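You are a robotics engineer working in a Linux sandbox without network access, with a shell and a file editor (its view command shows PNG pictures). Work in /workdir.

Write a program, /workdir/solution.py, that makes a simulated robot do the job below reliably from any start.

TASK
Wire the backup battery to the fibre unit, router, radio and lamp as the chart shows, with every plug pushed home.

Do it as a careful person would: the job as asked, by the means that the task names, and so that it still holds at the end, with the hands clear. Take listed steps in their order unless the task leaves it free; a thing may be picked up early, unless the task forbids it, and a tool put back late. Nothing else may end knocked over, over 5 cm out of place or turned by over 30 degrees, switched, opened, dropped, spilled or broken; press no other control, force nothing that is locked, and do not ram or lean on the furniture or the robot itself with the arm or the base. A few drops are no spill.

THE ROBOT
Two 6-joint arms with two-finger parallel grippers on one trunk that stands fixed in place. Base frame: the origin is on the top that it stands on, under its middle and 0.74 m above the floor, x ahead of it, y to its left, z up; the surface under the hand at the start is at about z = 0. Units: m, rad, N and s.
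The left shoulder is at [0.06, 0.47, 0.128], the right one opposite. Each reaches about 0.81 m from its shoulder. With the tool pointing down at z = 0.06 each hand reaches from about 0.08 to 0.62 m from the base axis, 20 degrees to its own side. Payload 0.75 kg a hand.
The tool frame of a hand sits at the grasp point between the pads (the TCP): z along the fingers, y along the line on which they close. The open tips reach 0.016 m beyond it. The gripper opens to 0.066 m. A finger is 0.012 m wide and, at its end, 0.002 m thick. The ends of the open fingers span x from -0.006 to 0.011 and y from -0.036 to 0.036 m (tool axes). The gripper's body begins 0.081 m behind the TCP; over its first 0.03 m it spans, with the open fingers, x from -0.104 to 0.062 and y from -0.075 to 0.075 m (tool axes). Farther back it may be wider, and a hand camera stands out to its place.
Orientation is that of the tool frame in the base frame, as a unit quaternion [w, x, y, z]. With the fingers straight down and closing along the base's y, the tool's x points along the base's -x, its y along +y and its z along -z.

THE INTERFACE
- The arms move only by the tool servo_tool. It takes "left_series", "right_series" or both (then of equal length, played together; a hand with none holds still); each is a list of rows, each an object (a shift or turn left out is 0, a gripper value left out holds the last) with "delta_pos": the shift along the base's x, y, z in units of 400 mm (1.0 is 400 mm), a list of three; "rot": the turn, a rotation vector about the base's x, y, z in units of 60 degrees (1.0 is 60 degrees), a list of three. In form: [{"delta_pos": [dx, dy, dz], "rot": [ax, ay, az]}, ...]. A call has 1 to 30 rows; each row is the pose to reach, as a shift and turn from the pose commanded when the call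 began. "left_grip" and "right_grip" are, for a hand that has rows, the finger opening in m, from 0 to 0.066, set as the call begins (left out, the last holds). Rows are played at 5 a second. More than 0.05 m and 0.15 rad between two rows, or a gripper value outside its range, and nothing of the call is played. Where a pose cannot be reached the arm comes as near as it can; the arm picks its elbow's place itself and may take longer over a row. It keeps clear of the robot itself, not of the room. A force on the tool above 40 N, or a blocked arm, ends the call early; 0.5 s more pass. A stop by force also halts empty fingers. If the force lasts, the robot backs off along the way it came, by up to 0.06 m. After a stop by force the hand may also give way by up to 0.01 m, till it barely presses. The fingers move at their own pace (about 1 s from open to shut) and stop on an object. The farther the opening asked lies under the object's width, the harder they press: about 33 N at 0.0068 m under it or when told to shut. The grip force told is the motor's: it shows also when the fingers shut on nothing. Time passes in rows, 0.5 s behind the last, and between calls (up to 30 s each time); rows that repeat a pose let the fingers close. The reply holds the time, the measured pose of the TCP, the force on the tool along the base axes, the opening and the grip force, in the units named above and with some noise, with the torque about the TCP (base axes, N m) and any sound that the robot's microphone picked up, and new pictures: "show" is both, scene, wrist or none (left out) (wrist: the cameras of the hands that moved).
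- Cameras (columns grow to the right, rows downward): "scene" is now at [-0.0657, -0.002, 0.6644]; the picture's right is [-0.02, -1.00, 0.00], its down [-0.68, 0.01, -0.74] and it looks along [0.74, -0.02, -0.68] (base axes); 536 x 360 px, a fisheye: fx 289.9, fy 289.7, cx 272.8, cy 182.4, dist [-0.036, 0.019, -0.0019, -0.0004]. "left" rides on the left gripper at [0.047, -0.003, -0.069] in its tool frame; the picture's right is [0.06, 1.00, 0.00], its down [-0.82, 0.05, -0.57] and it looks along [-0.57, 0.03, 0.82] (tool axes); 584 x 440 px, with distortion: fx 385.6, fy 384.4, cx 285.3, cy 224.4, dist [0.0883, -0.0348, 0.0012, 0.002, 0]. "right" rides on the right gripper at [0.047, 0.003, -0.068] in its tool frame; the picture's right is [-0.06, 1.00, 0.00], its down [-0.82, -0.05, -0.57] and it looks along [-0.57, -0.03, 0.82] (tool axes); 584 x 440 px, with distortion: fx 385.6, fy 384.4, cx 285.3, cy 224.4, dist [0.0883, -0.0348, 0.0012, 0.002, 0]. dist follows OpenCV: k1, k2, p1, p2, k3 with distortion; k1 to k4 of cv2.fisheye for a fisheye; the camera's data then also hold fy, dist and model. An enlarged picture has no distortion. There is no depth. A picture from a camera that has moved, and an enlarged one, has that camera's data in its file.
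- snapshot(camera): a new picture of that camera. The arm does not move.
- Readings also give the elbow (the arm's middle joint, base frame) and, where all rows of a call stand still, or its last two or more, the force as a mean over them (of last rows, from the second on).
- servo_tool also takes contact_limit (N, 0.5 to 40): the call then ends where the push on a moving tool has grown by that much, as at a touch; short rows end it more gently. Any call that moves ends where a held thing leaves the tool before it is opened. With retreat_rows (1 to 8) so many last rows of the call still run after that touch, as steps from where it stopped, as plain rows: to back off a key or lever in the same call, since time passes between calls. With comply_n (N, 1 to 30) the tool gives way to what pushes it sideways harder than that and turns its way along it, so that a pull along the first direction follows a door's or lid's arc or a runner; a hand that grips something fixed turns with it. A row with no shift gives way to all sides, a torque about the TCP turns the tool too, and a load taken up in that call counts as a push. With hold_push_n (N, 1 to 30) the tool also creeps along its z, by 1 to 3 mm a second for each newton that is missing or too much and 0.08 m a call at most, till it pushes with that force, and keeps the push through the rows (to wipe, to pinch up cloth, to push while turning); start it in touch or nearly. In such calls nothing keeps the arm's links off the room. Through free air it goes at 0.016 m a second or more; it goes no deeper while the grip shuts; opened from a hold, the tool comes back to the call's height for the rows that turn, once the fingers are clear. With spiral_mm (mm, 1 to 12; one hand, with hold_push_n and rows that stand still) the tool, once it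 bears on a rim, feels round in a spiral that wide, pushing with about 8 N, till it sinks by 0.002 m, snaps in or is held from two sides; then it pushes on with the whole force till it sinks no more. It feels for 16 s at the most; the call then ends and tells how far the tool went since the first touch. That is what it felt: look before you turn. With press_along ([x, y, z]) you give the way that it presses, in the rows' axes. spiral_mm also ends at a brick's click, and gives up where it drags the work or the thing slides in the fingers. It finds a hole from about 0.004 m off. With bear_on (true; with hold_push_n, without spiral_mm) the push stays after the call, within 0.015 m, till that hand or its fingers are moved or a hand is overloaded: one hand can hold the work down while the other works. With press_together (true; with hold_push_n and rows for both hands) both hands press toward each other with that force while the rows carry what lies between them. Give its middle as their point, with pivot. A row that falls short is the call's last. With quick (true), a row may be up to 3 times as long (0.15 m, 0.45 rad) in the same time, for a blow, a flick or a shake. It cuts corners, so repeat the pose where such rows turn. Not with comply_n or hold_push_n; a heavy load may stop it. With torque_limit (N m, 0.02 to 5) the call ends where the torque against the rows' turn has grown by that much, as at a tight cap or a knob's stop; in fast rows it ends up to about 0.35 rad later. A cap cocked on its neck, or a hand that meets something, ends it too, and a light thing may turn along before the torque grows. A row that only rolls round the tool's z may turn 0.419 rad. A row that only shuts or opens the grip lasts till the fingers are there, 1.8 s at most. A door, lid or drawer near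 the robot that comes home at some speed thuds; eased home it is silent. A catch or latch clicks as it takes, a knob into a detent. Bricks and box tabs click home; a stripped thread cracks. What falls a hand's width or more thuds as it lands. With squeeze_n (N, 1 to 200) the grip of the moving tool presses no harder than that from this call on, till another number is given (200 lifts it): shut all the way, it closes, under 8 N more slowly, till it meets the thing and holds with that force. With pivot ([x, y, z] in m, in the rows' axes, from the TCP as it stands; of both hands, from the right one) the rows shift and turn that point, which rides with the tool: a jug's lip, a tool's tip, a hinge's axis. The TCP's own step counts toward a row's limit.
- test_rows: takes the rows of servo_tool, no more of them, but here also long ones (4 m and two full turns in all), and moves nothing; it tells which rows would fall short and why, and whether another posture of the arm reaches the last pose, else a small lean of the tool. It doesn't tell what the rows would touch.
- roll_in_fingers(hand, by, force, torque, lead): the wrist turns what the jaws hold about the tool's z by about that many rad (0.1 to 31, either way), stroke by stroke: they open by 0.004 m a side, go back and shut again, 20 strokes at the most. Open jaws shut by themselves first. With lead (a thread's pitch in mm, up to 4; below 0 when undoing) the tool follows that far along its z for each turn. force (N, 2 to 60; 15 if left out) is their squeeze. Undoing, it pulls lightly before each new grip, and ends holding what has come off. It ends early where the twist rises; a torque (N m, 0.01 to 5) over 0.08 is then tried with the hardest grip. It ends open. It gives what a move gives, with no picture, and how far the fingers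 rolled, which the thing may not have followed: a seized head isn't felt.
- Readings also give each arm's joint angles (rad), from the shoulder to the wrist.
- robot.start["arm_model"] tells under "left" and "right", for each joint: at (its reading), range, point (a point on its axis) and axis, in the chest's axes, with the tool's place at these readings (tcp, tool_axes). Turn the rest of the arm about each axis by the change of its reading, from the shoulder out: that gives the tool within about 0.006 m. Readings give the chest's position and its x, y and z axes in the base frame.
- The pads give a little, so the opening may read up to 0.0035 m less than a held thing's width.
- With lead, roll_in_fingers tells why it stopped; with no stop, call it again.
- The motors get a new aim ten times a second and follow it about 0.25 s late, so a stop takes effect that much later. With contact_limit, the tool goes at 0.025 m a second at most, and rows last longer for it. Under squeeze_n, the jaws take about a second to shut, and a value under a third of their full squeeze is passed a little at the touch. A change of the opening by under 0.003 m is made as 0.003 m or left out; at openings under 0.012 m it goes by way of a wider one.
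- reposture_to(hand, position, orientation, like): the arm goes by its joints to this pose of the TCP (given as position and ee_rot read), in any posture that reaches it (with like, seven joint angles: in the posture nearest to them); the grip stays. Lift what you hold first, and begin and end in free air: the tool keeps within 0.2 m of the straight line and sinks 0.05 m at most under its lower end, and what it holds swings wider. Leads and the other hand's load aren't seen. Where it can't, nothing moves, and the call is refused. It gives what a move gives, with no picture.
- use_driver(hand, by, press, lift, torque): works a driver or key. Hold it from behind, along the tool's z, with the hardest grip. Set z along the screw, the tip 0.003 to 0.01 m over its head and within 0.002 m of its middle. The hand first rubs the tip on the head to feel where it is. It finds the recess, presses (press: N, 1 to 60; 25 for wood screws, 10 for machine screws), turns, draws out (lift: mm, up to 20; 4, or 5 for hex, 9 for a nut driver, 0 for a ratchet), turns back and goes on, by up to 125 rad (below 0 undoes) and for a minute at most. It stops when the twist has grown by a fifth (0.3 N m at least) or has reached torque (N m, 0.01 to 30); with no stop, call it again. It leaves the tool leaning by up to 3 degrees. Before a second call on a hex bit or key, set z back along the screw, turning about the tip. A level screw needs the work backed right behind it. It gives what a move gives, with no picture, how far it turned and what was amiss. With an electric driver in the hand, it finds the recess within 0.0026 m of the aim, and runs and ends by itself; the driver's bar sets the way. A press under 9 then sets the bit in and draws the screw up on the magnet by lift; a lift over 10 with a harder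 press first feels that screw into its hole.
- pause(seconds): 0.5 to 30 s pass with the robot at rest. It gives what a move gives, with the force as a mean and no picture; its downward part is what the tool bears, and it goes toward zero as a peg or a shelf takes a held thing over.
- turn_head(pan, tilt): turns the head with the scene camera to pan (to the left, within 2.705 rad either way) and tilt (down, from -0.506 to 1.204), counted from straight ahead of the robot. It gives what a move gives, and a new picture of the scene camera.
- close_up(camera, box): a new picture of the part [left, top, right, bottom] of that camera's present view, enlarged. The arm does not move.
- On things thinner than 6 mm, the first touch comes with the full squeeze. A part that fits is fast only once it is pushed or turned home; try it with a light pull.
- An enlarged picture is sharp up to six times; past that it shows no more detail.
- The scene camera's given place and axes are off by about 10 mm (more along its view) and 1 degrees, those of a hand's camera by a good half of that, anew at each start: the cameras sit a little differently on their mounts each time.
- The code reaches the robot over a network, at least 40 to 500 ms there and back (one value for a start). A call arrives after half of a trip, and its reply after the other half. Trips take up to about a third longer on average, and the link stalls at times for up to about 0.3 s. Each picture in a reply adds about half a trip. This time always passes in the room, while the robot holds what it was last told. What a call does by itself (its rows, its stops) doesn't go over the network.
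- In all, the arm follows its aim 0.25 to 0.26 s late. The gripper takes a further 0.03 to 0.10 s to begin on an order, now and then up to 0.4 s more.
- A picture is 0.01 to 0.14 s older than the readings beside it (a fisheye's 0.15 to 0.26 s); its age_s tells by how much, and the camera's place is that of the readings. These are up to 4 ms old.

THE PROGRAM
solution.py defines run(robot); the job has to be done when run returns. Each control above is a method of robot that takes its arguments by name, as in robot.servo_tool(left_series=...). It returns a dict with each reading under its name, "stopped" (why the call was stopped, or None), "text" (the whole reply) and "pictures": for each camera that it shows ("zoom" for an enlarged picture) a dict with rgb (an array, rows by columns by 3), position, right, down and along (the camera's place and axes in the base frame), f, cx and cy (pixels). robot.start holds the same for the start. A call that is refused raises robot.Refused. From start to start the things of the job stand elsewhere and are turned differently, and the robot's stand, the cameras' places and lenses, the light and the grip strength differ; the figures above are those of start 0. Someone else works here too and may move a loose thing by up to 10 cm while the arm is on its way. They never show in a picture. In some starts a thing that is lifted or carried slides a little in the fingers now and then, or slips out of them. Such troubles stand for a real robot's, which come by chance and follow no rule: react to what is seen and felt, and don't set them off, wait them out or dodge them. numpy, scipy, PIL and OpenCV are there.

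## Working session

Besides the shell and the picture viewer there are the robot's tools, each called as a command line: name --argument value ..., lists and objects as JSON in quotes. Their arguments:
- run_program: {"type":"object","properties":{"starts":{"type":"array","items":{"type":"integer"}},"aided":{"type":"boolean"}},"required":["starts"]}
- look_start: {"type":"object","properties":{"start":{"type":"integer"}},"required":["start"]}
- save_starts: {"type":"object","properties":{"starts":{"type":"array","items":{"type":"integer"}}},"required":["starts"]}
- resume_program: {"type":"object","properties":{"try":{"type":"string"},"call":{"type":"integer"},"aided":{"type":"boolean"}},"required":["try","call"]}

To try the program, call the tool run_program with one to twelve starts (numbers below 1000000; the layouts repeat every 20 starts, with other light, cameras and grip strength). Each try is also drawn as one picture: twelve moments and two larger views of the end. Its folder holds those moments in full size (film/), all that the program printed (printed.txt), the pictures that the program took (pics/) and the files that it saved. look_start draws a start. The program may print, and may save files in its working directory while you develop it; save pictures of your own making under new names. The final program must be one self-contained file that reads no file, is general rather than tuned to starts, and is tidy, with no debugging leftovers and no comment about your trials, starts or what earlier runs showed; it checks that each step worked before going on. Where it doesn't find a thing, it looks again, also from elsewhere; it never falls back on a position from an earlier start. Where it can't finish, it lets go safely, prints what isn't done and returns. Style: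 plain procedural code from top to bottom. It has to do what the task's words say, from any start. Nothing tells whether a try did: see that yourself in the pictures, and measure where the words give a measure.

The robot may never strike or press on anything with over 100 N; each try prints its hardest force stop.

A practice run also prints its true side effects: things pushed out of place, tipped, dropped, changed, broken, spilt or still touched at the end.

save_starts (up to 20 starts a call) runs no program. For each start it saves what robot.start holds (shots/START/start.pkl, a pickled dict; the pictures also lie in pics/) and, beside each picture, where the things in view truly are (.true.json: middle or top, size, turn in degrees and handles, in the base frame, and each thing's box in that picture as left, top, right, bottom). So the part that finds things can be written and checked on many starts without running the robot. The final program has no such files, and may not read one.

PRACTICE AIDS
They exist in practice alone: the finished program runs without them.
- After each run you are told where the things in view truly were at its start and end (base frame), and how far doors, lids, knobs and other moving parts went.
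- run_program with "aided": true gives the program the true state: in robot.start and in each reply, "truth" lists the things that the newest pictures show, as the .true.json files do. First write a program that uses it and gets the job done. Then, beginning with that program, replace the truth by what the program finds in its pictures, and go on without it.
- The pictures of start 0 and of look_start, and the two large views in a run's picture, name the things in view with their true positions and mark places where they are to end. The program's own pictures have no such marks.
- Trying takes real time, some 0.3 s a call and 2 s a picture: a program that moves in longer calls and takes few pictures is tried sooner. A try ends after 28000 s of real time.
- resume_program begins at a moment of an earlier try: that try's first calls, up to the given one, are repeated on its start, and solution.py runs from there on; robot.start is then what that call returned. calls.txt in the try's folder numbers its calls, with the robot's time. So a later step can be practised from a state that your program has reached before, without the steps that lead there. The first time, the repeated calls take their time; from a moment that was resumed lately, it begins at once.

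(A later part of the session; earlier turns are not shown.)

run_program --starts '[30,31,32,33,34,35,36,37,38,39]'

```text
start 30: the program ran to its end; ended at 1784 s after 974 calls; force stops 3, the hardest at 40 N; side effects: none; picture: runs/085_start30/film.png
truly, at the start (base frame, m): yellow lead middle [0.444, -0.042, 0.003]; yellow round plug middle [0.43, 0.203, 0.006], turned 3.0 degrees; yellow round plug middle [0.457, -0.288, 0.006], turned -177.0 degrees; blue lead middle [0.538, 0.139, 0.003]; blue round plug middle [0.574, 0.382, 0.006], turned -9.0 degrees; blue round plug middle [0.524, -0.107, 0.006], turned -177.0 degrees; white lead middle [0.578, 0.025, 0.003]; white flat plug middle [0.582, -0.22, 0.005], turned -179.0 degrees; white small flat plug middle [0.574, 0.269, 0.005], turned 1.0 degrees; orange lead middle [0.492, 0.052, 0.003]; orange flat plug middle [0.483, -0.193, 0.005], turned 179.0 degrees; orange round plug middle [0.501, 0.298, 0.006], turned -2.0 degrees
truly, at the end (base frame, m): yellow lead middle [0.43, -0.158, 0.018]; blue lead middle [0.454, -0.079, 0.019]; blue round plug middle [0.33, 0.005, 0.042], turned 90.0 degrees; white lead middle [0.45, 0.124, 0.019]; white flat plug middle [0.33, 0.055, 0.042], turned 91.0 degrees; white small flat plug middle [0.331, 0.231, 0.042], turned 92.0 degrees; orange lead middle [0.428, 0.215, 0.017]; orange flat plug middle [0.33, 0.105, 0.042], turned 90.0 degrees; orange round plug middle [0.329, 0.375, 0.042], turned 90.0 degrees
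Setback: the yellow plug is not between the fingers
Setback: the white plug cannot be taken this way
Setback: the fingers missed the white plug
Setback: the white plug cannot be taken this way
Setback: the orange plug sits badly in the fingers
All eight plugs are home.

start 31: the program ran to its end; ended at 984 s after 697 calls; force stops 1, the hardest at 40 N; side effects: none; picture: runs/085_start31/film.png
truly, at the start (base frame, m): yellow lead middle [0.329, -0.004, 0.003]; yellow round plug middle [0.297, 0.239, 0.006], turned 8.0 degrees; yellow round plug middle [0.362, -0.248, 0.006], turned -172.0 degrees; blue lead middle [0.44, -0.128, 0.003]; blue round plug middle [0.432, 0.118, 0.006], turned 2.0 degrees; blue round plug middle [0.448, -0.374, 0.006], turned -178.0 degrees; white lead middle [0.527, -0.061, 0.003]; white flat plug middle [0.54, -0.306, 0.005], turned -177.0 degrees; white small flat plug middle [0.514, 0.183, 0.005], turned 3.0 degrees; orange lead middle [0.409, 0.109, 0.003]; orange flat plug middle [0.391, -0.135, 0.005], turned 176.0 degrees; orange round plug middle [0.428, 0.354, 0.006], turned -4.0 degrees
truly, at the end (base frame, m): yellow lead middle [0.387, -0.218, 0.018]; yellow round plug middle [0.279, -0.095, 0.042], turned 90.0 degrees; yellow round plug middle [0.279, -0.37, 0.042], turned 90.0 degrees; blue lead middle [0.404, -0.13, 0.02]; blue round plug middle [0.279, -0.045, 0.042], turned 90.0 degrees; white lead middle [0.401, 0.077, 0.019]; white small flat plug middle [0.281, 0.18, 0.042], turned 91.0 degrees; orange lead middle [0.382, 0.166, 0.019]; orange round plug middle [0.279, 0.325, 0.042], turned 91.0 degrees
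All eight plugs are home.

start 32: the program ran to its end; ended at 1327 s after 808 calls; force stops 0; side effects: none; picture: runs/085_start32/film.png
truly, at the start (base frame, m): yellow lead middle [0.325, 0.105, 0.003]; yellow round plug middle [0.346, 0.348, 0.006], turned -3.0 degrees; yellow round plug middle [0.304, -0.138, 0.006], turned 171.0 degrees; blue lead middle [0.427, -0.101, 0.003]; blue round plug middle [0.433, 0.145, 0.006], turned -1.0 degrees; blue round plug middle [0.422, -0.347, 0.006], turned 179.0 degrees; white lead middle [0.482, 0.023, 0.003]; white flat plug middle [0.506, -0.221, 0.005], turned -174.0 degrees; white small flat plug middle [0.459, 0.266, 0.005], turned 6.0 degrees; orange lead middle [0.354, -0.032, 0.003]; orange flat plug middle [0.305, -0.27, 0.005], turned 169.0 degrees; orange round plug middle [0.393, 0.208, 0.006], turned -8.0 degrees
truly, at the end (base frame, m): yellow lead middle [0.386, -0.169, 0.019]; yellow round plug middle [0.279, -0.32, 0.042], turned 90.0 degrees; blue lead middle [0.403, -0.078, 0.018]; white lead middle [0.399, 0.12, 0.019]; orange lead middle [0.39, 0.227, 0.021]; orange round plug middle [0.279, 0.375, 0.042], turned 90.0 degrees
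Setback: the yellow plug is no longer where it was
All eight plugs are home.

start 33: the program ran to its end; ended at 1228 s after 722 calls; force stops 0; side effects: none; picture: runs/085_start33/film.png
truly, at the start (base frame, m): yellow lead middle [0.327, 0.06, 0.003]; yellow round plug middle [0.315, 0.306, 0.006], turned 3.0 degrees; yellow round plug middle [0.34, -0.185, 0.006], turned -177.0 degrees; blue lead middle [0.447, -0.085, 0.003]; blue round plug middle [0.468, 0.16, 0.006], turned -5.0 degrees; blue round plug middle [0.426, -0.33, 0.006], turned 175.0 degrees; white lead middle [0.52, -0.004, 0.003]; white flat plug middle [0.49, -0.247, 0.005], turned 173.0 degrees; white small flat plug middle [0.551, 0.239, 0.005], turned -7.0 degrees; orange lead middle [0.384, -0.09, 0.003]; orange flat plug middle [0.369, -0.336, 0.005], turned 177.0 degrees; orange round plug middle [0.399, 0.155, 0.006], turned -3.0 degrees
truly, at the end (base frame, m): yellow lead middle [0.383, -0.219, 0.02]; yellow round plug middle [0.28, -0.096, 0.042], turned 89.0 degrees; yellow round plug middle [0.279, -0.37, 0.042], turned 90.0 degrees; blue lead middle [0.402, -0.122, 0.018]; blue round plug middle [0.279, -0.045, 0.042], turned 91.0 degrees; white lead middle [0.399, 0.069, 0.019]; white flat plug middle [0.28, 0.005, 0.042], turned 89.0 degrees; white small flat plug middle [0.281, 0.181, 0.042], turned 92.0 degrees; orange lead middle [0.377, 0.166, 0.017]; orange flat plug middle [0.28, 0.055, 0.042], turned 89.0 degrees; orange round plug middle [0.279, 0.325, 0.042], turned 90.0 degrees
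All eight plugs are home.

start 34: the program ran to its end; ended at 992 s after 692 calls; force stops 3, the hardest at 40 N; side effects: none; picture: runs/085_start34/film.png
truly, at the start (base frame, m): yellow lead middle [0.409, -0.06, 0.003]; yellow round plug middle [0.41, 0.186, 0.006], turned 6.0 degrees; yellow round plug middle [0.39, -0.306, 0.006], turned 175.0 degrees; blue lead middle [0.551, -0.024, 0.003]; blue round plug middle [0.526, 0.22, 0.007], turned 6.0 degrees; blue round plug middle [0.575, -0.269, 0.006], turned -174.0 degrees; white lead middle [0.513, 0.035, 0.003]; white flat plug middle [0.449, -0.202, 0.005], turned 165.0 degrees; white small flat plug middle [0.577, 0.27, 0.005], turned -15.0 degrees; orange lead middle [0.429, 0.194, 0.003]; orange flat plug middle [0.48, -0.046, 0.005], turned -168.0 degrees; orange round plug middle [0.379, 0.434, 0.006], turned 12.0 degrees
truly, at the end (base frame, m): yellow lead middle [0.433, -0.159, 0.017]; yellow round plug middle [0.329, -0.045, 0.042], turned 90.0 degrees; blue lead middle [0.452, -0.071, 0.018]; blue round plug middle [0.329, -0.175, 0.042], turned 90.0 degrees; white lead middle [0.448, 0.118, 0.019]; orange lead middle [0.441, 0.228, 0.02]; orange round plug middle [0.329, 0.375, 0.042], turned 90.0 degrees
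All eight plugs are home.

start 35: the program ran to its end; ended at 1174 s after 812 calls; force stops 0; side effects: none; picture: runs/085_start35/film.png
truly, at the start (base frame, m): yellow lead middle [0.37, -0.092, 0.003]; yellow round plug middle [0.353, 0.153, 0.006], turned 4.0 degrees; yellow round plug middle [0.388, -0.337, 0.006], turned -176.0 degrees; blue lead middle [0.461, -0.094, 0.003]; blue round plug middle [0.471, 0.151, 0.006], turned -2.0 degrees; blue round plug middle [0.451, -0.34, 0.006], turned 178.0 degrees; white lead middle [0.514, 0.067, 0.003]; white flat plug middle [0.534, -0.178, 0.005], turned -175.0 degrees; white small flat plug middle [0.494, 0.31, 0.005], turned 5.0 degrees; orange lead middle [0.383, 0.119, 0.003]; orange flat plug middle [0.396, -0.127, 0.005], turned -177.0 degrees; orange round plug middle [0.37, 0.364, 0.006], turned 3.0 degrees
truly, at the end (base frame, m): yellow lead middle [0.385, -0.218, 0.018]; yellow round plug middle [0.279, -0.095, 0.042], turned 89.0 degrees; yellow round plug middle [0.279, -0.37, 0.042], turned 90.0 degrees; blue lead middle [0.403, -0.134, 0.019]; blue round plug middle [0.279, -0.225, 0.042], turned 89.0 degrees; white lead middle [0.399, 0.071, 0.021]; white small flat plug middle [0.281, 0.181, 0.042], turned 92.0 degrees; orange lead middle [0.381, 0.165, 0.019]; orange round plug middle [0.279, 0.325, 0.042], turned 91.0 degrees
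All eight plugs are home.

start 36: the program ran to its end; ended at 1141 s after 733 calls; force stops 0; side effects: none; picture: runs/085_start36/film.png
truly, at the start (base frame, m): yellow lead middle [0.364, -0.1, 0.003]; yellow round plug middle [0.377, 0.146, 0.006], turned -3.0 degrees; yellow round plug middle [0.35, -0.345, 0.006], turned 177.0 degrees; blue lead middle [0.481, 0.065, 0.003]; blue round plug middle [0.467, 0.311, 0.006], turned 4.0 degrees; blue round plug middle [0.496, -0.18, 0.006], turned -177.0 degrees; white lead middle [0.553, 0.092, 0.003]; white flat plug middle [0.553, -0.153, 0.005], turned -180.0 degrees; white small flat plug middle [0.553, 0.336, 0.005], turned 0.0 degrees; orange lead middle [0.312, -0.073, 0.003]; orange flat plug middle [0.307, -0.319, 0.005], turned 179.0 degrees; orange round plug middle [0.318, 0.173, 0.006], turned -1.0 degrees
truly, at the end (base frame, m): yellow lead middle [0.392, -0.232, 0.02]; yellow round plug middle [0.279, -0.37, 0.042], turned 90.0 degrees; blue lead middle [0.402, -0.119, 0.019]; blue round plug middle [0.279, -0.225, 0.042], turned 89.0 degrees; white lead middle [0.402, 0.082, 0.017]; white small flat plug middle [0.281, 0.181, 0.042], turned 92.0 degrees; orange lead middle [0.379, 0.166, 0.019]; orange round plug middle [0.279, 0.325, 0.042], turned 91.0 degrees
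Setback: the left arm stopped: stopped in row 7 (left hand): the held thing left the tool; the commanded pose is now the measured one
All eight plugs are home.

start 37: the program ran to its end; ended at 1094 s after 686 calls; force stops 2, the hardest at 40 N; side effects: none; picture: runs/085_start37/film.png
truly, at the start (base frame, m): yellow lead middle [0.38, 0.091, 0.003]; yellow round plug middle [0.395, 0.336, 0.006], turned -4.0 degrees; yellow round plug middle [0.364, -0.154, 0.006], turned 176.0 degrees; blue lead middle [0.455, -0.106, 0.003]; blue round plug middle [0.421, 0.137, 0.006], turned 8.0 degrees; white lead middle [0.52, -0.026, 0.003]; white flat plug middle [0.463, -0.264, 0.006], turned 165.0 degrees; white small flat plug middle [0.575, 0.212, 0.005], turned -13.0 degrees; orange lead middle [0.462, 0.063, 0.003]; orange flat plug middle [0.452, -0.182, 0.006], turned -179.0 degrees; orange round plug middle [0.474, 0.309, 0.006], turned -3.0 degrees
truly, at the end (base frame, m): yellow lead middle [0.432, -0.162, 0.019]; yellow round plug middle [0.329, -0.045, 0.042], turned 90.0 degrees; blue lead middle [0.446, -0.082, 0.017]; blue round plug middle [0.329, 0.005, 0.042], turned 91.0 degrees; white lead middle [0.45, 0.122, 0.019]; white flat plug middle [0.33, 0.055, 0.042], turned 88.0 degrees; orange lead middle [0.441, 0.228, 0.021]; orange round plug middle [0.329, 0.375, 0.042], turned 90.0 degrees
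All eight plugs are home.

start 38: the program ran to its end; ended at 1196 s after 707 calls; force stops 0; side effects: none; picture: runs/085_start38/film.png
truly, at the start (base frame, m): yellow lead middle [0.345, 0.13, 0.003]; yellow round plug middle [0.339, 0.376, 0.006], turned 2.0 degrees; yellow round plug middle [0.351, -0.116, 0.006], turned -178.0 degrees; blue lead middle [0.492, -0.051, 0.003]; blue round plug middle [0.469, 0.189, 0.006], turned -4.0 degrees; blue round plug middle [0.543, -0.291, 0.006], turned -167.0 degrees; white lead middle [0.51, 0.167, 0.003]; white flat plug middle [0.56, -0.073, 0.005], turned -168.0 degrees; white small flat plug middle [0.461, 0.406, 0.005], turned 12.0 degrees; orange lead middle [0.409, 0.024, 0.003]; orange flat plug middle [0.379, -0.219, 0.005], turned 173.0 degrees; orange round plug middle [0.441, 0.268, 0.006], turned -8.0 degrees
truly, at the end (base frame, m): yellow lead middle [0.385, -0.169, 0.019]; yellow round plug middle [0.279, -0.32, 0.042], turned 90.0 degrees; blue lead middle [0.401, -0.069, 0.018]; white lead middle [0.4, 0.121, 0.019]; orange lead middle [0.391, 0.227, 0.022]; orange round plug middle [0.279, 0.375, 0.042], turned 90.0 degrees
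Setback: the left arm stopped: stopped in row 7 (left hand): the held thing left the tool; the commanded pose is now the measured one
All eight plugs are home.

start 39: the program ran to its end; ended at 1624 s after 919 calls; force stops 3, the hardest at 40 N; side effects: none; picture: runs/085_start39/film.png
truly, at the start (base frame, m): yellow lead middle [0.36, -0.04, 0.003]; yellow round plug middle [0.375, 0.205, 0.006], turned -3.0 degrees; yellow round plug middle [0.346, -0.286, 0.006], turned 177.0 degrees; blue lead middle [0.558, 0.037, 0.003]; blue round plug middle [0.618, 0.273, 0.007], turned -18.0 degrees; blue round plug middle [0.518, -0.205, 0.006], turned 169.0 degrees; white lead middle [0.599, 0.118, 0.003]; white flat plug middle [0.583, -0.125, 0.005], turned 177.0 degrees; white small flat plug middle [0.594, 0.362, 0.005], turned -2.0 degrees; orange lead middle [0.456, -0.033, 0.003]; orange flat plug middle [0.47, -0.278, 0.005], turned -177.0 degrees; orange round plug middle [0.443, 0.212, 0.006], turned 3.0 degrees
truly, at the end (base frame, m): yellow lead middle [0.432, -0.159, 0.017]; blue lead middle [0.453, -0.085, 0.018]; white lead middle [0.449, 0.128, 0.019]; white small flat plug middle [0.331, 0.23, 0.043], turned 90.0 degrees; orange lead middle [0.43, 0.215, 0.018]; orange flat plug middle [0.33, 0.105, 0.042], turned 89.0 degrees; orange round plug middle [0.329, 0.375, 0.042], turned 90.0 degrees
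All eight plugs are home.
```

```bash
cd /workdir; cat dev/t71.py; python3 dev/t71.py '.*' 085 | cut -c1-170 | head -90
```

```text
import sys,glob,re
want=sys.argv[1]
for pat in sys.argv[2:]:
  for d in sorted(glob.glob('/workdir/runs/%s*'%pat)):
    s=None; out={}; gap=0
    for l in open(d+'/trace.txt',errors='ignore'):
        m=re.search(r'== connect (.*) [\d.]+$',l)
        if m: s=m[1]
        m=re.search(r' sight .* gap (\S+) \[(\S+) (\S+) (\S+)\]',l)
        if m:
            gap=float(m[1]); pit=float(m[3]); yaw=float(m[4])
            if insp: out.setdefault(s,[]).append('I%.1f(%.0f,%.0f)'%(gap,pit,yaw))
        insp=' inspect ' in l
        m=re.search(r' drive (\d+)',l)
        if m and int(m[1])>5: out.setdefault(s,[]).append('%s:%.1f'%(m[1],gap))
        if 'HEARD' in l: out.setdefault(s,[]).append('*')
        m=re.search(r'  behind (\d+)',l)
        if m and int(m[1])>6: out.setdefault(s,[]).append('b'+m[1])
        if 'press stopped' in l: out.setdefault(s,[]).append('X' if 'blocked' in l else 'F')
    for k,v in out.items():
        if re.match(want,k): print(d[-3:],k,' '.join(v)[:170])
t30 12 V * 8:0.4 11:0.2 I0.2(1,-2) I-0.5(-3,0) I-0.3(-3,0) I-0.3(-3,0) I-0.4(-3,-0)
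t30 router 8:5.2 11:4.1 * 14:0.4 17:0.1 I0.4(1,-0) I0.2(0,-1) I0.2(0,-1) I0.3(0,-1) I0.3(0,-1)
t30 9 V 8:4.3 * 11:0.5 14:0.4 I0.3(2,-1) I0.3(-0,-1) I0.2(-1,-1) I0.7(-0,-1) b9 b12 b14 b17 X I-0.4(2,-2) I0.4(2,-2)
t30 fibre unit * I-1.5(-2,-1) I-2.5(-2,-1) I0.9(-3,-1) b9 b12 b14 F I-2.8(-1,-1) I-0.0(-2,-1) I-2.8(-2,-1)
t30 USB A 8:3.3 * 11:-0.6 F 14:-0.4 I0.2(3,1) I0.6(-0,-0) b9 b12 b14 b17 b20 X I0.2(0,1) I0.4(1,1) I0.4(1,1) I0.4(1,1)
t30 radio 8:0.6 11:-0.6 F 14:-0.3 I-0.4(1,-0) I-0.5(-4,2) I-0.5(-3,2) I-0.4(-3,2) I-0.5(-3,2)
t30 USB B 8:3.8 * 11:-0.4 14:-0.4 I-0.3(1,0) I-0.1(-3,-0) I-0.1(-3,-1) I-0.1(-3,-1) I-0.1(-3,-1)
t30 lamp 8:4.9 * 11:0.3 14:-0.0 I0.0(-0,-0) I-0.1(-0,-0) I-0.0(-0,-0) I-0.0(-0,-0) I-0.0(0,-0)
t31 12 V 8:5.0 11:4.1 * 14:0.2 17:0.1 I0.1(-0,-1) I0.1(-1,-0)
t31 router 8:5.2 11:1.9 * 14:0.2 F 17:0.2 I0.4(1,-0) I0.3(0,-1)
t31 9 V 8:4.7 * 11:0.4 14:0.3 I0.1(0,-0) I0.1(-1,-1)
t31 fibre unit * 8:0.2 11:0.2 I0.1(-0,-1) I0.1(-0,-0)
t31 USB A 8:4.4 11:4.1 14:1.1 * X 17:-0.6 I-0.2(1,1) I0.0(-3,-0)
t31 radio * 8:-0.4 11:-0.4 I-0.3(1,-0) I-0.2(-2,0)
t31 USB B 8:4.7 11:4.3 * 14:-0.4 X 17:-0.4 I-0.3(1,0) I-0.1(-2,-0)
t31 lamp 8:4.9 * 11:0.4 14:0.3 I0.2(0,0) I0.1(0,0)
t32 12 V 8:5.5 11:4.6 14:1.4 X 17:0.1 I0.1(1,-1) I0.0(-2,0)
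t32 router 8:5.7 11:4.5 * 14:0.3 17:0.2 I0.3(1,-0) I0.3(-0,-1)
t32 9 V 8:5.3 11:4.2 * 14:0.3 17:0.2 * 8:4.9 11:4.5 * 14:0.5 X 17:0.5 I0.4(-2,-1) I0.4(-1,-2)
t32 fibre unit 8:4.9 * 11:0.2 14:0.6 I0.2(0,-0) I0.1(-0,-0)
t32 USB A 8:5.7 11:2.2 * 14:-0.7 17:-0.6 I-0.2(0,0) I-0.0(-3,-1)
t32 radio * 8:-0.7 11:-0.7 I-0.2(1,1) I-0.0(-3,3)
t32 USB B 8:4.7 11:4.5 14:-0.1 17:-0.5 I-0.1(1,1) I-0.0(-2,1)
t32 lamp 8:4.8 * 11:0.4 14:0.3 I0.5(1,1) I0.5(1,1)
t33 12 V 8:5.1 11:4.3 * 14:0.3 17:-0.1 I0.0(-1,-1) I0.2(-2,0)
t33 router * 8:0.4 11:0.3 I0.1(-0,-1) I0.1(-1,-1)
t33 9 V 8:5.2 11:4.2 * 14:0.4 17:-0.0 I0.3(1,-0) I0.4(-1,-1)
t33 fibre unit 8:4.2 * 11:0.2 14:-0.1 I0.3(0,-0) I0.2(-0,-0)
t33 USB A 8:4.1 * 11:-0.5 14:-0.6 I-0.1(1,1) I0.0(-2,-1)
t33 radio 8:3.7 11:-0.5 14:-1.0 I-0.3(-0,0) I-0.1(-3,2)
t33 USB B 8:4.4 11:1.0 14:-0.6 17:-0.5 I-0.3(1,0) I-0.1(-3,-1)
t33 lamp * 8:0.5 11:0.3 I0.2(0,1) I0.2(0,1)
t34 12 V 8:4.0 * 11:0.1 F 14:0.2 I-0.0(1,-1) I-0.1(-1,-0)
t34 router 8:5.1 11:3.8 * 14:0.4 17:0.2 I0.2(1,0) I-0.0(0,-0)
t34 9 V 8:4.7 * 11:0.2 F 14:0.2 I-0.1(0,-0) I-0.1(-1,-1)
t34 fibre unit * 8:0.2 11:0.1 I-0.1(-1,-0) I-0.1(-1,-0)
t34 USB A 8:4.3 * 11:-0.4 14:-0.4 I-0.1(2,1) I0.0(-2,-1)
t34 radio 8:2.9 * 11:-0.6 14:-0.6 I-0.2(1,0) I-0.0(-2,3)
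t34 USB B 8:3.5 11:3.3 * 14:-0.4 F 17:-0.5 I-0.2(1,1) I-0.0(-2,1)
t34 lamp 8:4.3 * 11:0.5 14:0.3 I0.5(1,0) I0.3(0,0)
t35 12 V 8:4.9 11:4.9 14:4.8 X 17:4.5 I4.3(3,-2) b9 b12 b14 * b17 X I0.2(0,-1) I0.2(-1,-1) I0.1(-1,-0)
t35 router 8:4.7 11:4.1 * 14:0.4 17:0.1 I0.4(2,-0) I0.3(0,-1) I0.3(0,-1)
t35 9 V 8:5.6 11:5.5 14:4.9 17:3.7 I3.4(-3,-1) b9 b12 b14 * b17 X I0.3(2,-1) I0.3(0,-1) I0.4(-0,-1)
t35 fibre unit * 8:0.4 11:0.2 I0.3(2,-1) I0.3(2,-1) I0.3(2,-1)
t35 USB A 8:4.6 11:4.5 14:4.0 X 17:2.0 I2.3(1,3) b9 * b12 b14 b17 X I0.3(1,2) I0.5(-3,-3) b9 b12 b14 b17 X I0.3(2,2) I0.4(1,2)
t35 radio 8:0.5 11:-0.7 14:-0.7 I-0.4(1,0) I-0.2(-3,2) I-0.3(-3,2)
t35 USB B 8:4.9 11:3.6 14:3.5 * 17:-0.4 X 20:-0.4 I-0.2(1,0) I-0.2(-2,-1) I-0.2(-3,-1)
t35 lamp 8:4.8 * 11:0.5 14:-0.1 I0.2(-0,0) I0.2(-0,0) I0.2(-0,0)
t36 12 V 8:1.5 * 11:0.1 14:0.2 I0.1(0,-1) I0.2(-2,0)
t36 router 8:5.3 * 11:0.5 14:0.3 I0.4(0,-1) I0.4(-0,-1)
t36 9 V 8:3.8 * 11:0.4 14:0.4 I0.3(2,-1) I0.4(0,-1)
t36 fibre unit * 8:0.1 11:-0.0 I0.5(-1,-0) I0.4(-1,-0)
t36 USB A 8:4.3 11:3.7 * 14:-0.4 X 17:-0.5 I-0.3(-1,-0) I-0.4(-2,-0)
t36 radio 8:2.7 * 11:-0.6 14:-0.6 I-0.2(1,1) I-0.0(-3,2)
t36 USB B 8:4.5 11:0.3 14:-0.6 I-0.2(-0,0) I-0.1(-3,-1)
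t36 lamp 8:3.6 * 11:0.3 14:0.1 I0.0(-0,1) I-0.0(-0,1)
t37 12 V 8:3.9 * 11:0.2 14:0.1 I0.2(0,-2) I0.2(-1,1)
t37 router * 8:1.7 11:0.3 14:0.2 I0.3(1,-0) I0.3(-1,0)
t37 9 V 8:5.2 11:4.3 * 14:0.5 17:0.1 I0.1(-0,-1) I0.3(-1,-0)
t37 fibre unit 8:4.9 11:3.7 * 14:0.1 17:-0.1 I0.3(1,-0) I0.2(0,-1)
t37 USB A 8:3.6 11:0.2 14:1.3 F 17:-0.6 I-0.0(2,0) I0.2(-2,-1)
t37 radio 8:3.7 * 11:-0.4 14:-0.4 I-0.1(1,0) I-0.1(-2,2)
t37 USB B 8:4.7 11:1.1 14:-0.4 F 17:-0.4 I-0.1(0,0) I-0.1(-1,1)
t37 lamp 8:4.4 * 11:0.3 14:0.2 I0.3(0,-0) I0.4(1,0)
t38 12 V 8:5.0 11:1.9 * 14:0.3 X 17:0.2 I0.2(1,-2) I0.0(-2,-0)
t38 router * 8:0.9 11:0.2 I0.4(1,-0) I0.4(0,-1)
t38 9 V 8:3.9 * 11:0.4 14:0.3 I0.2(0,-1) I0.4(-0,-1)
t38 fibre unit * 8:1.5 11:0.3 14:0.2 I0.1(0,-1) I0.1(0,-1)
t38 USB A 8:4.2 11:3.4 14:3.3 * 17:-0.3 X 20:-0.3 I0.1(1,1) I0.4(-3,-2)
t38 radio 8:3.7 11:-0.3 14:-0.7 I-0.0(1,1) I0.1(-3,3)
t38 USB B 8:3.3 * 11:-0.3 14:-0.4 I-0.1(1,1) I-0.0(-2,2)
t38 lamp * 8:0.5 11:0.5 I0.7(1,1) I0.7(2,1)
t39 12 V 8:4.5 * 11:0.2 14:-0.1 I0.0(-0,-1) I-0.1(-1,-0) I-0.0(-1,-0)
t39 router 8:5.3 11:3.0 * 14:1.0 17:0.8 I0.5(-0,0) b9 b12 b14 b17 F I0.6(3,-1) b9 b12 b14 b17 b20 F I0.4(1,-2) I0.4(1,-1) I0.4(1,-1)
t39 9 V * 8:0.2 11:0.3 I0.8(1,-1) b9 b12 b14 b17 X I0.5(1,-2) I0.6(-1,-2) I0.6(-1,-2)
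t39 fibre unit 8:4.0 * 11:0.5 14:0.3 I0.2(0,-0) I0.2(0,-0) I0.2(0,-0)
t39 USB A 8:5.0 11:4.9 14:3.6 X 17:3.6 I3.6(1,2) b9 b12 b14 b17 X I3.4(2,3) b9 b12 b14 b17 X I2.2(1,2) b9 b12 b14 b17 * X I0.5(1,3) I0.8(-3,-3) b9 b12 b14 b17 X I0.1(1,2)
t39 radio 8:2.7 * 11:-0.4 14:-0.6 I-0.6(2,1) I2.2(-5,0) b9 b12 b14 b17 b20 F I-0.1(-1,0) I-0.3(-1,0)
t39 USB B 8:4.7 11:0.3 14:-0.9 I-0.1(1,0) I-0.1(-3,-1) I-0.2(-3,-1)
t39 lamp 8:4.4 * 11:0.2 14:0.0 I0.2(1,0) I0.1(0,0) I0.0(0,0)
```

View /workdir/runs/085_start30/film.png

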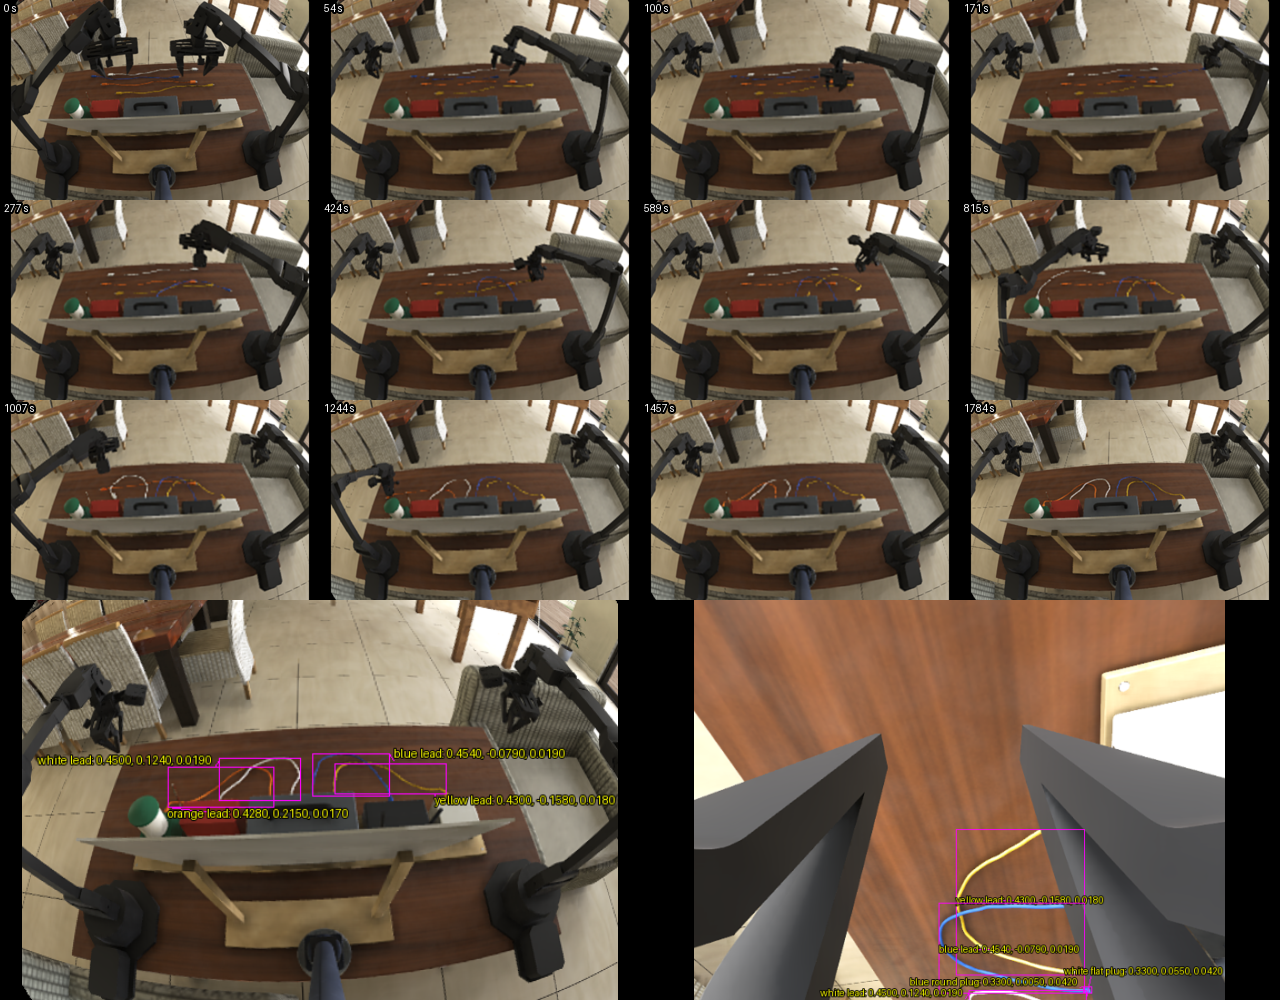

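```bash
cd /workdir && grep -a -A3 "inspect fibre" runs/085_start30/trace.txt | grep -av "== connect" | sed -E "s/\{.*\}//" | cut -c1-170; grep -a -B1 -A12 "HEARD" runs/085_start30/trace.txt | awk '$1>330 && $1<400' | cut -c1-150 | head -20; cat src/p6_board.py
```

```text
367 664 inspect fibre unit  0.852 [7.688 0.2552 0.5876] [0.014 -1.936 -0.8061]
368 664  sight 0.7858 miss [7.691 -0.004 2.49] gap -1.452 [0.013 -1.936 -0.8059] at [315.3 -321.1 40.92] [-0.966 -0.8124 0.2226] F [-3.6 -1.7 0.1]
369 664  sight 0.448 miss [11 -0.277 -0.2689] gap -1.109 [0.013 -1.936 -0.8059] at [318.6 -321.3 43.73] [-0.9663 -0.8123 0.2226] F [-3.6 -1.7 0.1]
374 680 look left 0.3293 [[0.5512 0.2773 1.58]]
--
788 1449 inspect fibre unit  0.8916 [7.531 0.3827 0.7037] [0.013 -1.703 -0.8866]
789 1449  sight 0.7418 miss [7.534 0.065 3.512] gap -2.543 [0.013 -1.703 -0.8864] at [315.3 -321.2 40.01] [-0.9658 -0.8124 0.2227] F [0.1 1 3.7]
790 1449  retake 0.3496 2
791 1449  sight 0.3676 miss [12.06 -0.2874 1.495] gap -4.411 [0.012 -1.703 -0.8864] at [319.8 -321.5 42.1] [-0.9661 -0.8124 0.2227] F [0.1 1 3.7]
--
842 1545 inspect fibre unit  0.8415 [7.379 0.4978 0.6682] [0.012 -1.538 -0.8725]
844 1548 inspect fibre unit  0.9438 [8.075 0.6968 0.6179] [0.019 -2.534 -0.8436]
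845 1548  sight 0.95 miss [8.078 -0.1066 0.5543] gap 0.8673 [0.018 -2.534 -0.8426] at [315.3 -321.6 42.89] [-0.9663 -0.8123 0.2219] F [1.9 0.5 -6.3]
851 1564 behind 0.006 [-0.005 -0.7852 1.73]
851 1564  behind 6 [9.072 -1.1 -1.75] [0.000 0.000] [4.5 1.3 0.7]
--
861 1580 inspect fibre unit  0.8901 [8.695 0.4536 0.485] [0.014 -1.465 -1.101]
862 1580  sight 0.735 miss [8.696 -0.035 2.676] gap -2.791 [0.014 -1.465 -1.101] at [315.3 -321.4 40.63] [-0.9656 -0.8124 0.2228] F [-0.6 -1.1 3.5]
863 1580  sight 0.4052 miss [12.28 -0.3331 0.8179] gap -3.863 [0.013 -1.465 -1.101] at [318.8 -321.6 42.55] [-0.9659 -0.8124 0.2229] F [-0.6 -1.1 3.5]
--
917 1679 inspect fibre unit  0.8849 [8.98 0.5468 0.5642] [0.017 -1.813 -1.104]
918 1679  sight 0.9229 miss [8.984 -0.030 0.4527] gap -0.039 [0.018 -1.813 -1.104] at [315.3 -321.4 42.94] [-0.9648 -0.8124 0.223] F [-0.2 0.2 2.7]
924 1697 inspect USB A  0.9739 [7.23 2.943 1.974] [0.007 0.568 1.389]
--
951 1740 inspect fibre unit  0.8774 [8.797 0.2162 0.5378] [0.017 -1.662 -1.198]
952 1740  sight 0.7632 miss [8.8 -0.003 2.751] gap -2.835 [0.018 -1.662 -1.198] at [315.3 -321.1 40.61] [-0.965 -0.8124 0.2227] F [0.1 0.5 3.4]
953 1740  sight 0.3869 miss [12.34 -0.2172 0.7882] gap -3.829 [0.018 -1.662 -1.198] at [318.8 -321.3 42.62] [-0.9651 -0.8124 0.2227] F [0.1 0.5 3.4]
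359 650 drive 5 [-0.1148 0.9919] True slid -0.1934
360 654 HEARD servo_tool snap
361 654 held 0.8284 [-11.71 3.211 5.777] [-31.49 5.95 17.77] [-1.793 31.19 -6.596] 0.011
361 654 SETBACK the yellow plug is not between the fingers
365 662 == connect fibre unit 661.6
367 664 inspect fibre unit {'hand': 'right', 'facing': 180, 'pitch': 18, 'roll': 0, 'lean': 0, 'cost': np.float64(29.040491172500516)} 0.852 [7.688 0.
368 664  sight 0.7858 miss [7.691 -0.004 2.49] gap -1.452 [0.013 -1.936 -0.8059] at [315.3 -321.1 40.92] [-0.966 -0.8124 0.2226] F [-3.6 -1.7 0.1]
369 664  sight 0.448 miss [11 -0.277 -0.2689] gap -1.109 [0.013 -1.936 -0.8059] at [318.6 -321.3 43.73] [-0.9663 -0.8123 0.2226] F [-3.6 -1.7 0.1]
374 680 look left 0.3293 [[0.5512 0.2773 1.58]]
375 680 recognise white small 1.555 0.9281 lead 0.392 [0.5535 0.2728 -0.006] bearing 89.27 tilt [-0.084 5.13] 0.006 0
377 684 shift [0.5514 0.2743 0.003] 89.27 to [0.4112 0.4497 0.005] -170 {'hand': 'left', 'facing': 0, 'pitch': 0, 'roll': 0}
380 690 recognise white small 1.527 0.8837 lead 1.527 [0.5697 0.2679 0.006] bearing 88.18 tilt [-3.747 2.999] 0.006 0
380 690 pick white small {'hand': 'left', 'facing': 0, 'pitch': 0, 'roll': 0} [0.5695 0.2685 0.008] 88.18 0.000 [0 0] [0 0] 
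382 694 recognise white small 1.611 0.9521 lead 1.611 [0.5727 0.2714 0.007] bearing 88.33 tilt [-2.412 1.219] 0.006 0
# ---------------------------------------------------------------- the board and its sockets

# Each socket's kind, its distance to the left of the battery's middle, and how much nearer its plate's glare makes it look.
SOCKETS = {'9 V': ('round', -0.075, 0.0011), '12 V': ('round', -0.025, 0.0011),
           'USB A': ('flat', 0.025, 0.0), 'USB B': ('flat', 0.075, 0.0),
           'router': ('round', -0.202, 0.0009), 'fibre unit': ('round', -0.346, 0.0),
           'radio': ('small', 0.198, 0.0002), 'lamp': ('round', 0.346, 0.0008)}
PORTS = tuple(SOCKETS)[:4]
SOCKET_HEIGHT = 0.042
INWARDS = np.diag([-1.0, -1.0, 1.0])


def match_ports(view, face):
    """How well and where a row of dark holes in light plates lies on the upright plane at this distance."""
    ys, zs = np.arange(-0.30, 0.26, 0.001), np.arange(0.01, 0.075, 0.001)
    cells = np.stack(np.meshgrid([face], ys, zs, indexing='ij'), -1)[0]
    light = sample(view.smooth.min(2), project(view, cells))
    scores = []
    for kind, across, _ in (SOCKETS[port] for port in PORTS):
        wide = round((KINDS[kind].plate[0] + KINDS[kind].hole[0]) * 250)
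        rim = np.min([np.roll(light, step, (0, 1)) for step in ((wide, 0), (-wide, 0), (0, 5), (0, -5))], axis=0)
        spot = cv2.dilate(np.clip((rim - light) / (rim + 20), 0, 1), np.ones((3, 3)))
        scores.append(np.roll(spot, -round(across * 1000), 0))
    total = np.sort(scores, axis=0)[:3].mean(0)
    return total.max(), cells[np.unravel_index(total.argmax(), total.shape)]


def find_board(job):
    """Find the battery's ports; the devices stand in a row with them."""
    for hand, stand, towards in (('left', 0.13, 0.0), ('right', -0.13, -0.03), ('left', 0.17, 0.07), ('right', -0.17, -0.1)):
        travel(job, hand, *aim_camera(job, hand, np.array([0.47, stand, 0.21]), (0.30, towards, 0.04), 15 * SIDE[hand]),
               grip=WIDE_OPEN)
        view = snapshot(job, hand)
        score, place = max((match_ports(view, face) for face in np.arange(0.23, 0.385, 0.005)), key=lambda match: match[0])
        parts = [(corners - Y * SOCKETS[port][1], mix) for port in PORTS for corners, mix in socket_parts(SOCKETS[port][0])]
        fit = fit_shape(view, parts, place, INWARDS, [0.01] * 3 + [0.05] * 3, 15, finger_covers(job, hand, view), (4, 3, 2, 2))
        trace('board', score, place, fit.share, fit.place)
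        if score > 0.2 and fit.share > 0.84:
            job.board = SimpleNamespace(place=fit.place * [1, 1, 0], axes=np.eye(3))
            return
    raise Setback('the battery is not in sight')


def tool_for(place, axes, held):
    """The tool pose that puts what it holds, given in the tool's frame, at this pose."""
    tool_axes = axes @ held.axes.T
    return place - tool_axes @ held.place, tool_axes


def plug_before(socket, gap):
    """The pose of a plug whose tip is this far in front of the socket."""
    return socket.place - socket.axes[:, 0] * (gap + KINDS[socket.kind].length + BODY / 2), socket.axes


def find_hole(view, socket, reach):
    """How clearly and where, near a socket's place, a dark hole lies in a light plate."""
    size = np.array(KINDS[socket.kind].hole)
    steps = np.arange(-reach, reach, 0.0004)
    shifts = np.stack(np.meshgrid([0.0], steps, steps), -1).reshape(-1, 1, 3)
    hole, plate = (sample(view.smooth.min(2), project(view, placed(shifts + section(0, ring, ring[1] / 2), socket.place, socket.axes)))
                   for ring in (0.55 * size, size + 0.0045))
    light = np.percentile(plate, 20, axis=1)
    scores = (light - hole.max(1)) / (light + 20)
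    return scores.max(), placed(shifts[scores > scores.max() - 0.05].mean(0)[0], socket.place, socket.axes)


def fit_socket(view, socket, parts, reach, covers):
    """Find a socket whose hole is in full view."""
    score, place = find_hole(view, socket, reach)
    _, place = slide_shape(view, parts, place, socket.axes, 0.0015, 40, np.linspace(-reach, reach, 13), covers)
    spread = [reach / 3] * 3 + [0.06 if len(parts) > 1 else 0.001] * 3
    fit = fit_shape(view, parts, place, socket.axes, spread, 10, covers, (6, 4, 3, 2, 2))
    trace(' hole', score)
    fit.share *= score > 0.4
    return fit


def look_at_socket(job, socket, parts, reach):
    """Stand the empty hand in front of a socket, as it will hold the plug; gives the hand and the socket's fit."""
    hand = 'left' if socket.place[1] > 0.03 else 'right'
    axes = hand_axes(10 * SIDE[hand], 12)
    place = socket.place + [0.06, 0, 0.03]
    travel(job, hand, place, axes, grip=0.045, heights=(0.07, 0.1, 0.14, 0.18))
    view = close_up(job, hand, placed(box((-0.03, 0), *[(-0.016 - reach, 0.016 + reach)] * 2), socket.place, socket.axes))
    if view is None:
        raise Setback('the socket of the %s is out of view' % socket.name)
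    return hand, fit_socket(view, socket, parts, reach, finger_covers(job, hand, view))


def find_sockets(job):
    """Look at each socket from near by, and lay the board's frame along them."""
    job.sockets, fits = {}, {}
    for name in ('radio', 'lamp', 'USB B', 'USB A', '12 V', '9 V', 'router', 'fibre unit'):
        kind, across, _ = SOCKETS[name]
        socket = SimpleNamespace(name=name, kind=kind, axes=job.board.axes @ INWARDS, across=across, filled=False,
                                 place=placed([0, across, SOCKET_HEIGHT], job.board.place, job.board.axes))
        for parts, reach in zip(socket_shapes(kind), (0.016, 0.024, 0.024, 0.02)):
            hand, fit = look_at_socket(job, socket, parts, reach)
            trace('socket', name, fit.share, fit.place, np.degrees(turn_vector(fit.axes @ INWARDS)))
            if fit.share > 0.6:
                break
        else:
            raise Setback('the socket of the %s is not in sight' % name)
        socket.place = fit.place
        job.sockets[name] = socket
        fits.setdefault(hand, []).append(fit)
        offsets = np.array([known.across for known in job.sockets.values()])
        places = np.array([known.place for known in job.sockets.values()])
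        spread = offsets - offsets.mean()
        job.board.axes = turn(-Z * (spread @ places[:, 0]) / (spread @ spread + 0.005))
        job.board.place = (places.mean(0) - job.board.axes[:, 1] * offsets.mean()) * [1, 1, 0]
        # The sockets are level and of one height, so the slant and height at which a hand sees them tell its errors.
        for hand, seen in fits.items():
            job.tilt[hand] = turn(np.median([turn_vector(fit.axes @ INWARDS @ job.board.axes.T) for fit in seen], axis=0))
            job.level[hand] = np.median([fit.place[2] for fit in seen]) - SOCKET_HEIGHT


def calibrate_cameras(job):
    for hand in HANDS:
        for across in (0.40, 0.30, 0.22, 0.35):
            travel(job, hand, *aim_camera(job, hand, np.array([0.48, across * SIDE[hand], 0.28]),
                                          (0.46, across * SIDE[hand], 0), 20 * SIDE[hand]), grip=0.04, heights=(0.2,))
            set_grip(job, hand, 0.04)
            view = close_up(job, hand, placed(box((-0.015, 0.02), (-0.042, 0.042), [0.016]), *tool_pose(job, hand)))
            if calibrate_camera(job, hand, view):
                break
        else:
            raise Setback('the %s fingertips are not in sight' % hand)
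```

```bash
cd /workdir && python3 dev/pc.py -c 4 -s 438x330 085_start30:358,361,367,368,789,845,862,918,951,952 085_start31:$(grep -a "inspect fibre" runs/085_start31/trace.txt | awk '{printf "%d,", $1+1}' | sed 's/,$//'); cat src/p3_fit.py | sed -n 1,110p
```

```text
# ---------------------------------------------------------------- fitting shapes to edges
# A shape is a list of convex parts (corners, mix). The mix weighs red, green and blue so that the
# part is brighter than what lies around it; ANY_MIX stands for an edge of any colour.

ANY_MIX = (0.0, 0.0, 0.0)
HOLE_MIX = (-0.33, -0.33, -0.33)


def placed(corners, place, axes):
    return place + np.asarray(corners) @ axes.T


def box(xs, ys, zs):
    return np.array([[x, y, z] for x in xs for y in ys for z in zs], float)


def hull_of(view, corners):
    """The corners on the outline of a convex part, their pixels, and the outward normal of each side."""
    pixels = project(view, corners)
    ring = cv2.convexHull(pixels.astype(np.float32), returnPoints=False)[:, 0]
    sides = np.roll(pixels[ring], -1, axis=0) - pixels[ring]
    lengths = np.maximum(np.linalg.norm(sides, axis=1), 1e-9)
    return corners[ring], pixels[ring], sides[:, ::-1] * [1, -1] / lengths[:, None], lengths


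def outline(view, parts, place, axes, spacing, covers):
    """Points on the outlines of the parts that nothing covers, with their outward normals and mixes."""
    hulls = [hull_of(view, placed(corners, place, axes)) for corners, _ in parts]
    covers, found = [hull_of(view, corners) for corners in covers], []
    for hull, (_, mix) in zip(hulls, parts):
        ring, _, normals, lengths = hull
        marks = np.r_[0, np.cumsum(lengths)]
        along = np.arange(spacing / 2, min(marks[-1], 4000), spacing)
        side = np.searchsorted(marks, along) - 1
        share = ((along - marks[side]) / lengths[side])[:, None]
        points = ring[side] * (1 - share) + np.roll(ring, -1, axis=0)[side] * share
        pixels = project(view, points)
        shown = np.all((pixels > 3) & (pixels < np.array(view.rgb.shape[1::-1]) - 4), axis=1)
        for _, rim, outward, _ in covers + [other for other in hulls if other is not hull and mix is not HOLE_MIX]:
            shown &= ((pixels[:, None] - rim) * outward).sum(2).max(1) > 2.5
        found.append(np.c_[points, normals[side], np.tile(mix, (len(side), 1))][shown])
    return np.split(np.concatenate(found), [3, 5], axis=1)


def edge_strength(drop, mixes):
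    return np.where(mixes.any(-1), (drop * mixes).sum(-1), 0.6 * np.linalg.norm(drop, axis=-1))


def slide_shape(view, parts, place, axes, reach, contrast, depths=(0.0,), covers=()):
    """Try the shape at all shifts across the line of sight; gives the share of edges met at the best, and its place."""
    sight = unit(place - view.place)
    best = (0.0, place)
    for depth in depths:
        moved = place + depth * sight
        scale = view.focal[0] / ((moved - view.place) @ view.axes[:, 2])
        stride = max(1.5, reach * scale / 22)
        points, normals, mixes = outline(view, parts, moved, axes, max(0.0018 * scale, 3.0), covers)
        if len(points) < 8:
            continue
        pixels, normals = project(view, points), normals * (1 + stride)
        steps = np.arange(-reach * scale, reach * scale + stride, stride)
        shifts = np.stack(np.meshgrid(steps, steps), -1).reshape(-1, 1, 2)
        drop = sample(view.smooth, shifts + pixels - normals) - sample(view.smooth, shifts + pixels + normals)
        scores = np.clip(edge_strength(drop, mixes) / contrast, -0.3, 1).mean(1)
        if scores.max() > best[0]:
            best = (scores.max(), moved + view.axes[:, :2] @ shifts[scores.argmax(), 0] / scale)
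    return best


def find_edges(view, pixels, normals, mixes, reach):
    """How far along each normal the strongest edge lies, and how strong it is."""
    steps = np.arange(-reach - 1.5, reach + 1.6, 0.5)
    profile = sample(view.smooth, pixels[:, None] + steps[:, None] * normals[:, None])
    drop = edge_strength(profile[:, :-4] - profile[:, 4:], mixes[:, None])
    peak = (drop * (1 - 0.4 * (steps[2:-2] / reach) ** 2))[:, 1:-1].argmax(1) + 1
    before, at, after = (drop[np.arange(len(drop)), peak + k] for k in (-1, 0, 1))
    fine = np.clip(0.25 * (after - before) / np.maximum(2 * at - before - after, 1e-3), -0.5, 0.5)
    return steps[peak + 2] + fine, at


def fit_shape(view, parts, place, axes, spread, contrast, covers=(), reaches=(10, 7, 4, 3, 2, 2)):
    """Lay the outlines on the picture's edges; spread is how far place and turn may be off, in the shape's axes."""
    change, share = np.zeros(6), 0.0
    spread = np.array(spread, float)
    moved, turned = place, axes
    for reach in reaches:
        points, normals, mixes = outline(view, parts, moved, turned, 3.0, covers)
        if len(points) < 20:
            return SimpleNamespace(place=place, axes=axes, share=0.0)
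        pixels = project(view, points)
        gaps, strength = find_edges(view, pixels, normals, mixes, reach)
        motions = list(axes.T) + [np.cross(axis, points - moved) for axis in axes.T]
        slopes = np.transpose([((project(view, points + 1e-5 * motion) - pixels) * normals).sum(1) / 1e-5
                               for motion in motions])
        trust = np.clip(strength / contrast - 0.3, 0, 1)
        step = np.zeros(6)
        for width in (2.0, 1.0, 0.6, 0.5):
            weights = trust * np.maximum(0, 1 - ((gaps - slopes @ step) / (0.6 + width * reach)) ** 2) ** 2
            step = np.linalg.solve(slopes.T * weights @ slopes + np.diag(spread ** -2),
                                   slopes.T @ (weights * gaps) - change / spread ** 2)
        change += step
        moved, turned = place + axes @ change[:3], axes @ turn(change[3:])
        share = np.mean((trust > 0.1) * np.maximum(0, 1 - ((gaps - slopes @ step) / 2.5) ** 2))
    return SimpleNamespace(place=moved, axes=turned, share=share)


# ---------------------------------------------------------------- the shapes of fingers, plugs and sockets

FINGER = np.r_[box((-0.001, 0.009), (0.0, 0.0013), [0.016]), box((-0.0147, 0.0167), (0.0036, 0.0193), [-0.024])]
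FINGER_MIX = (-1.0, 0.0, 1.0)
```

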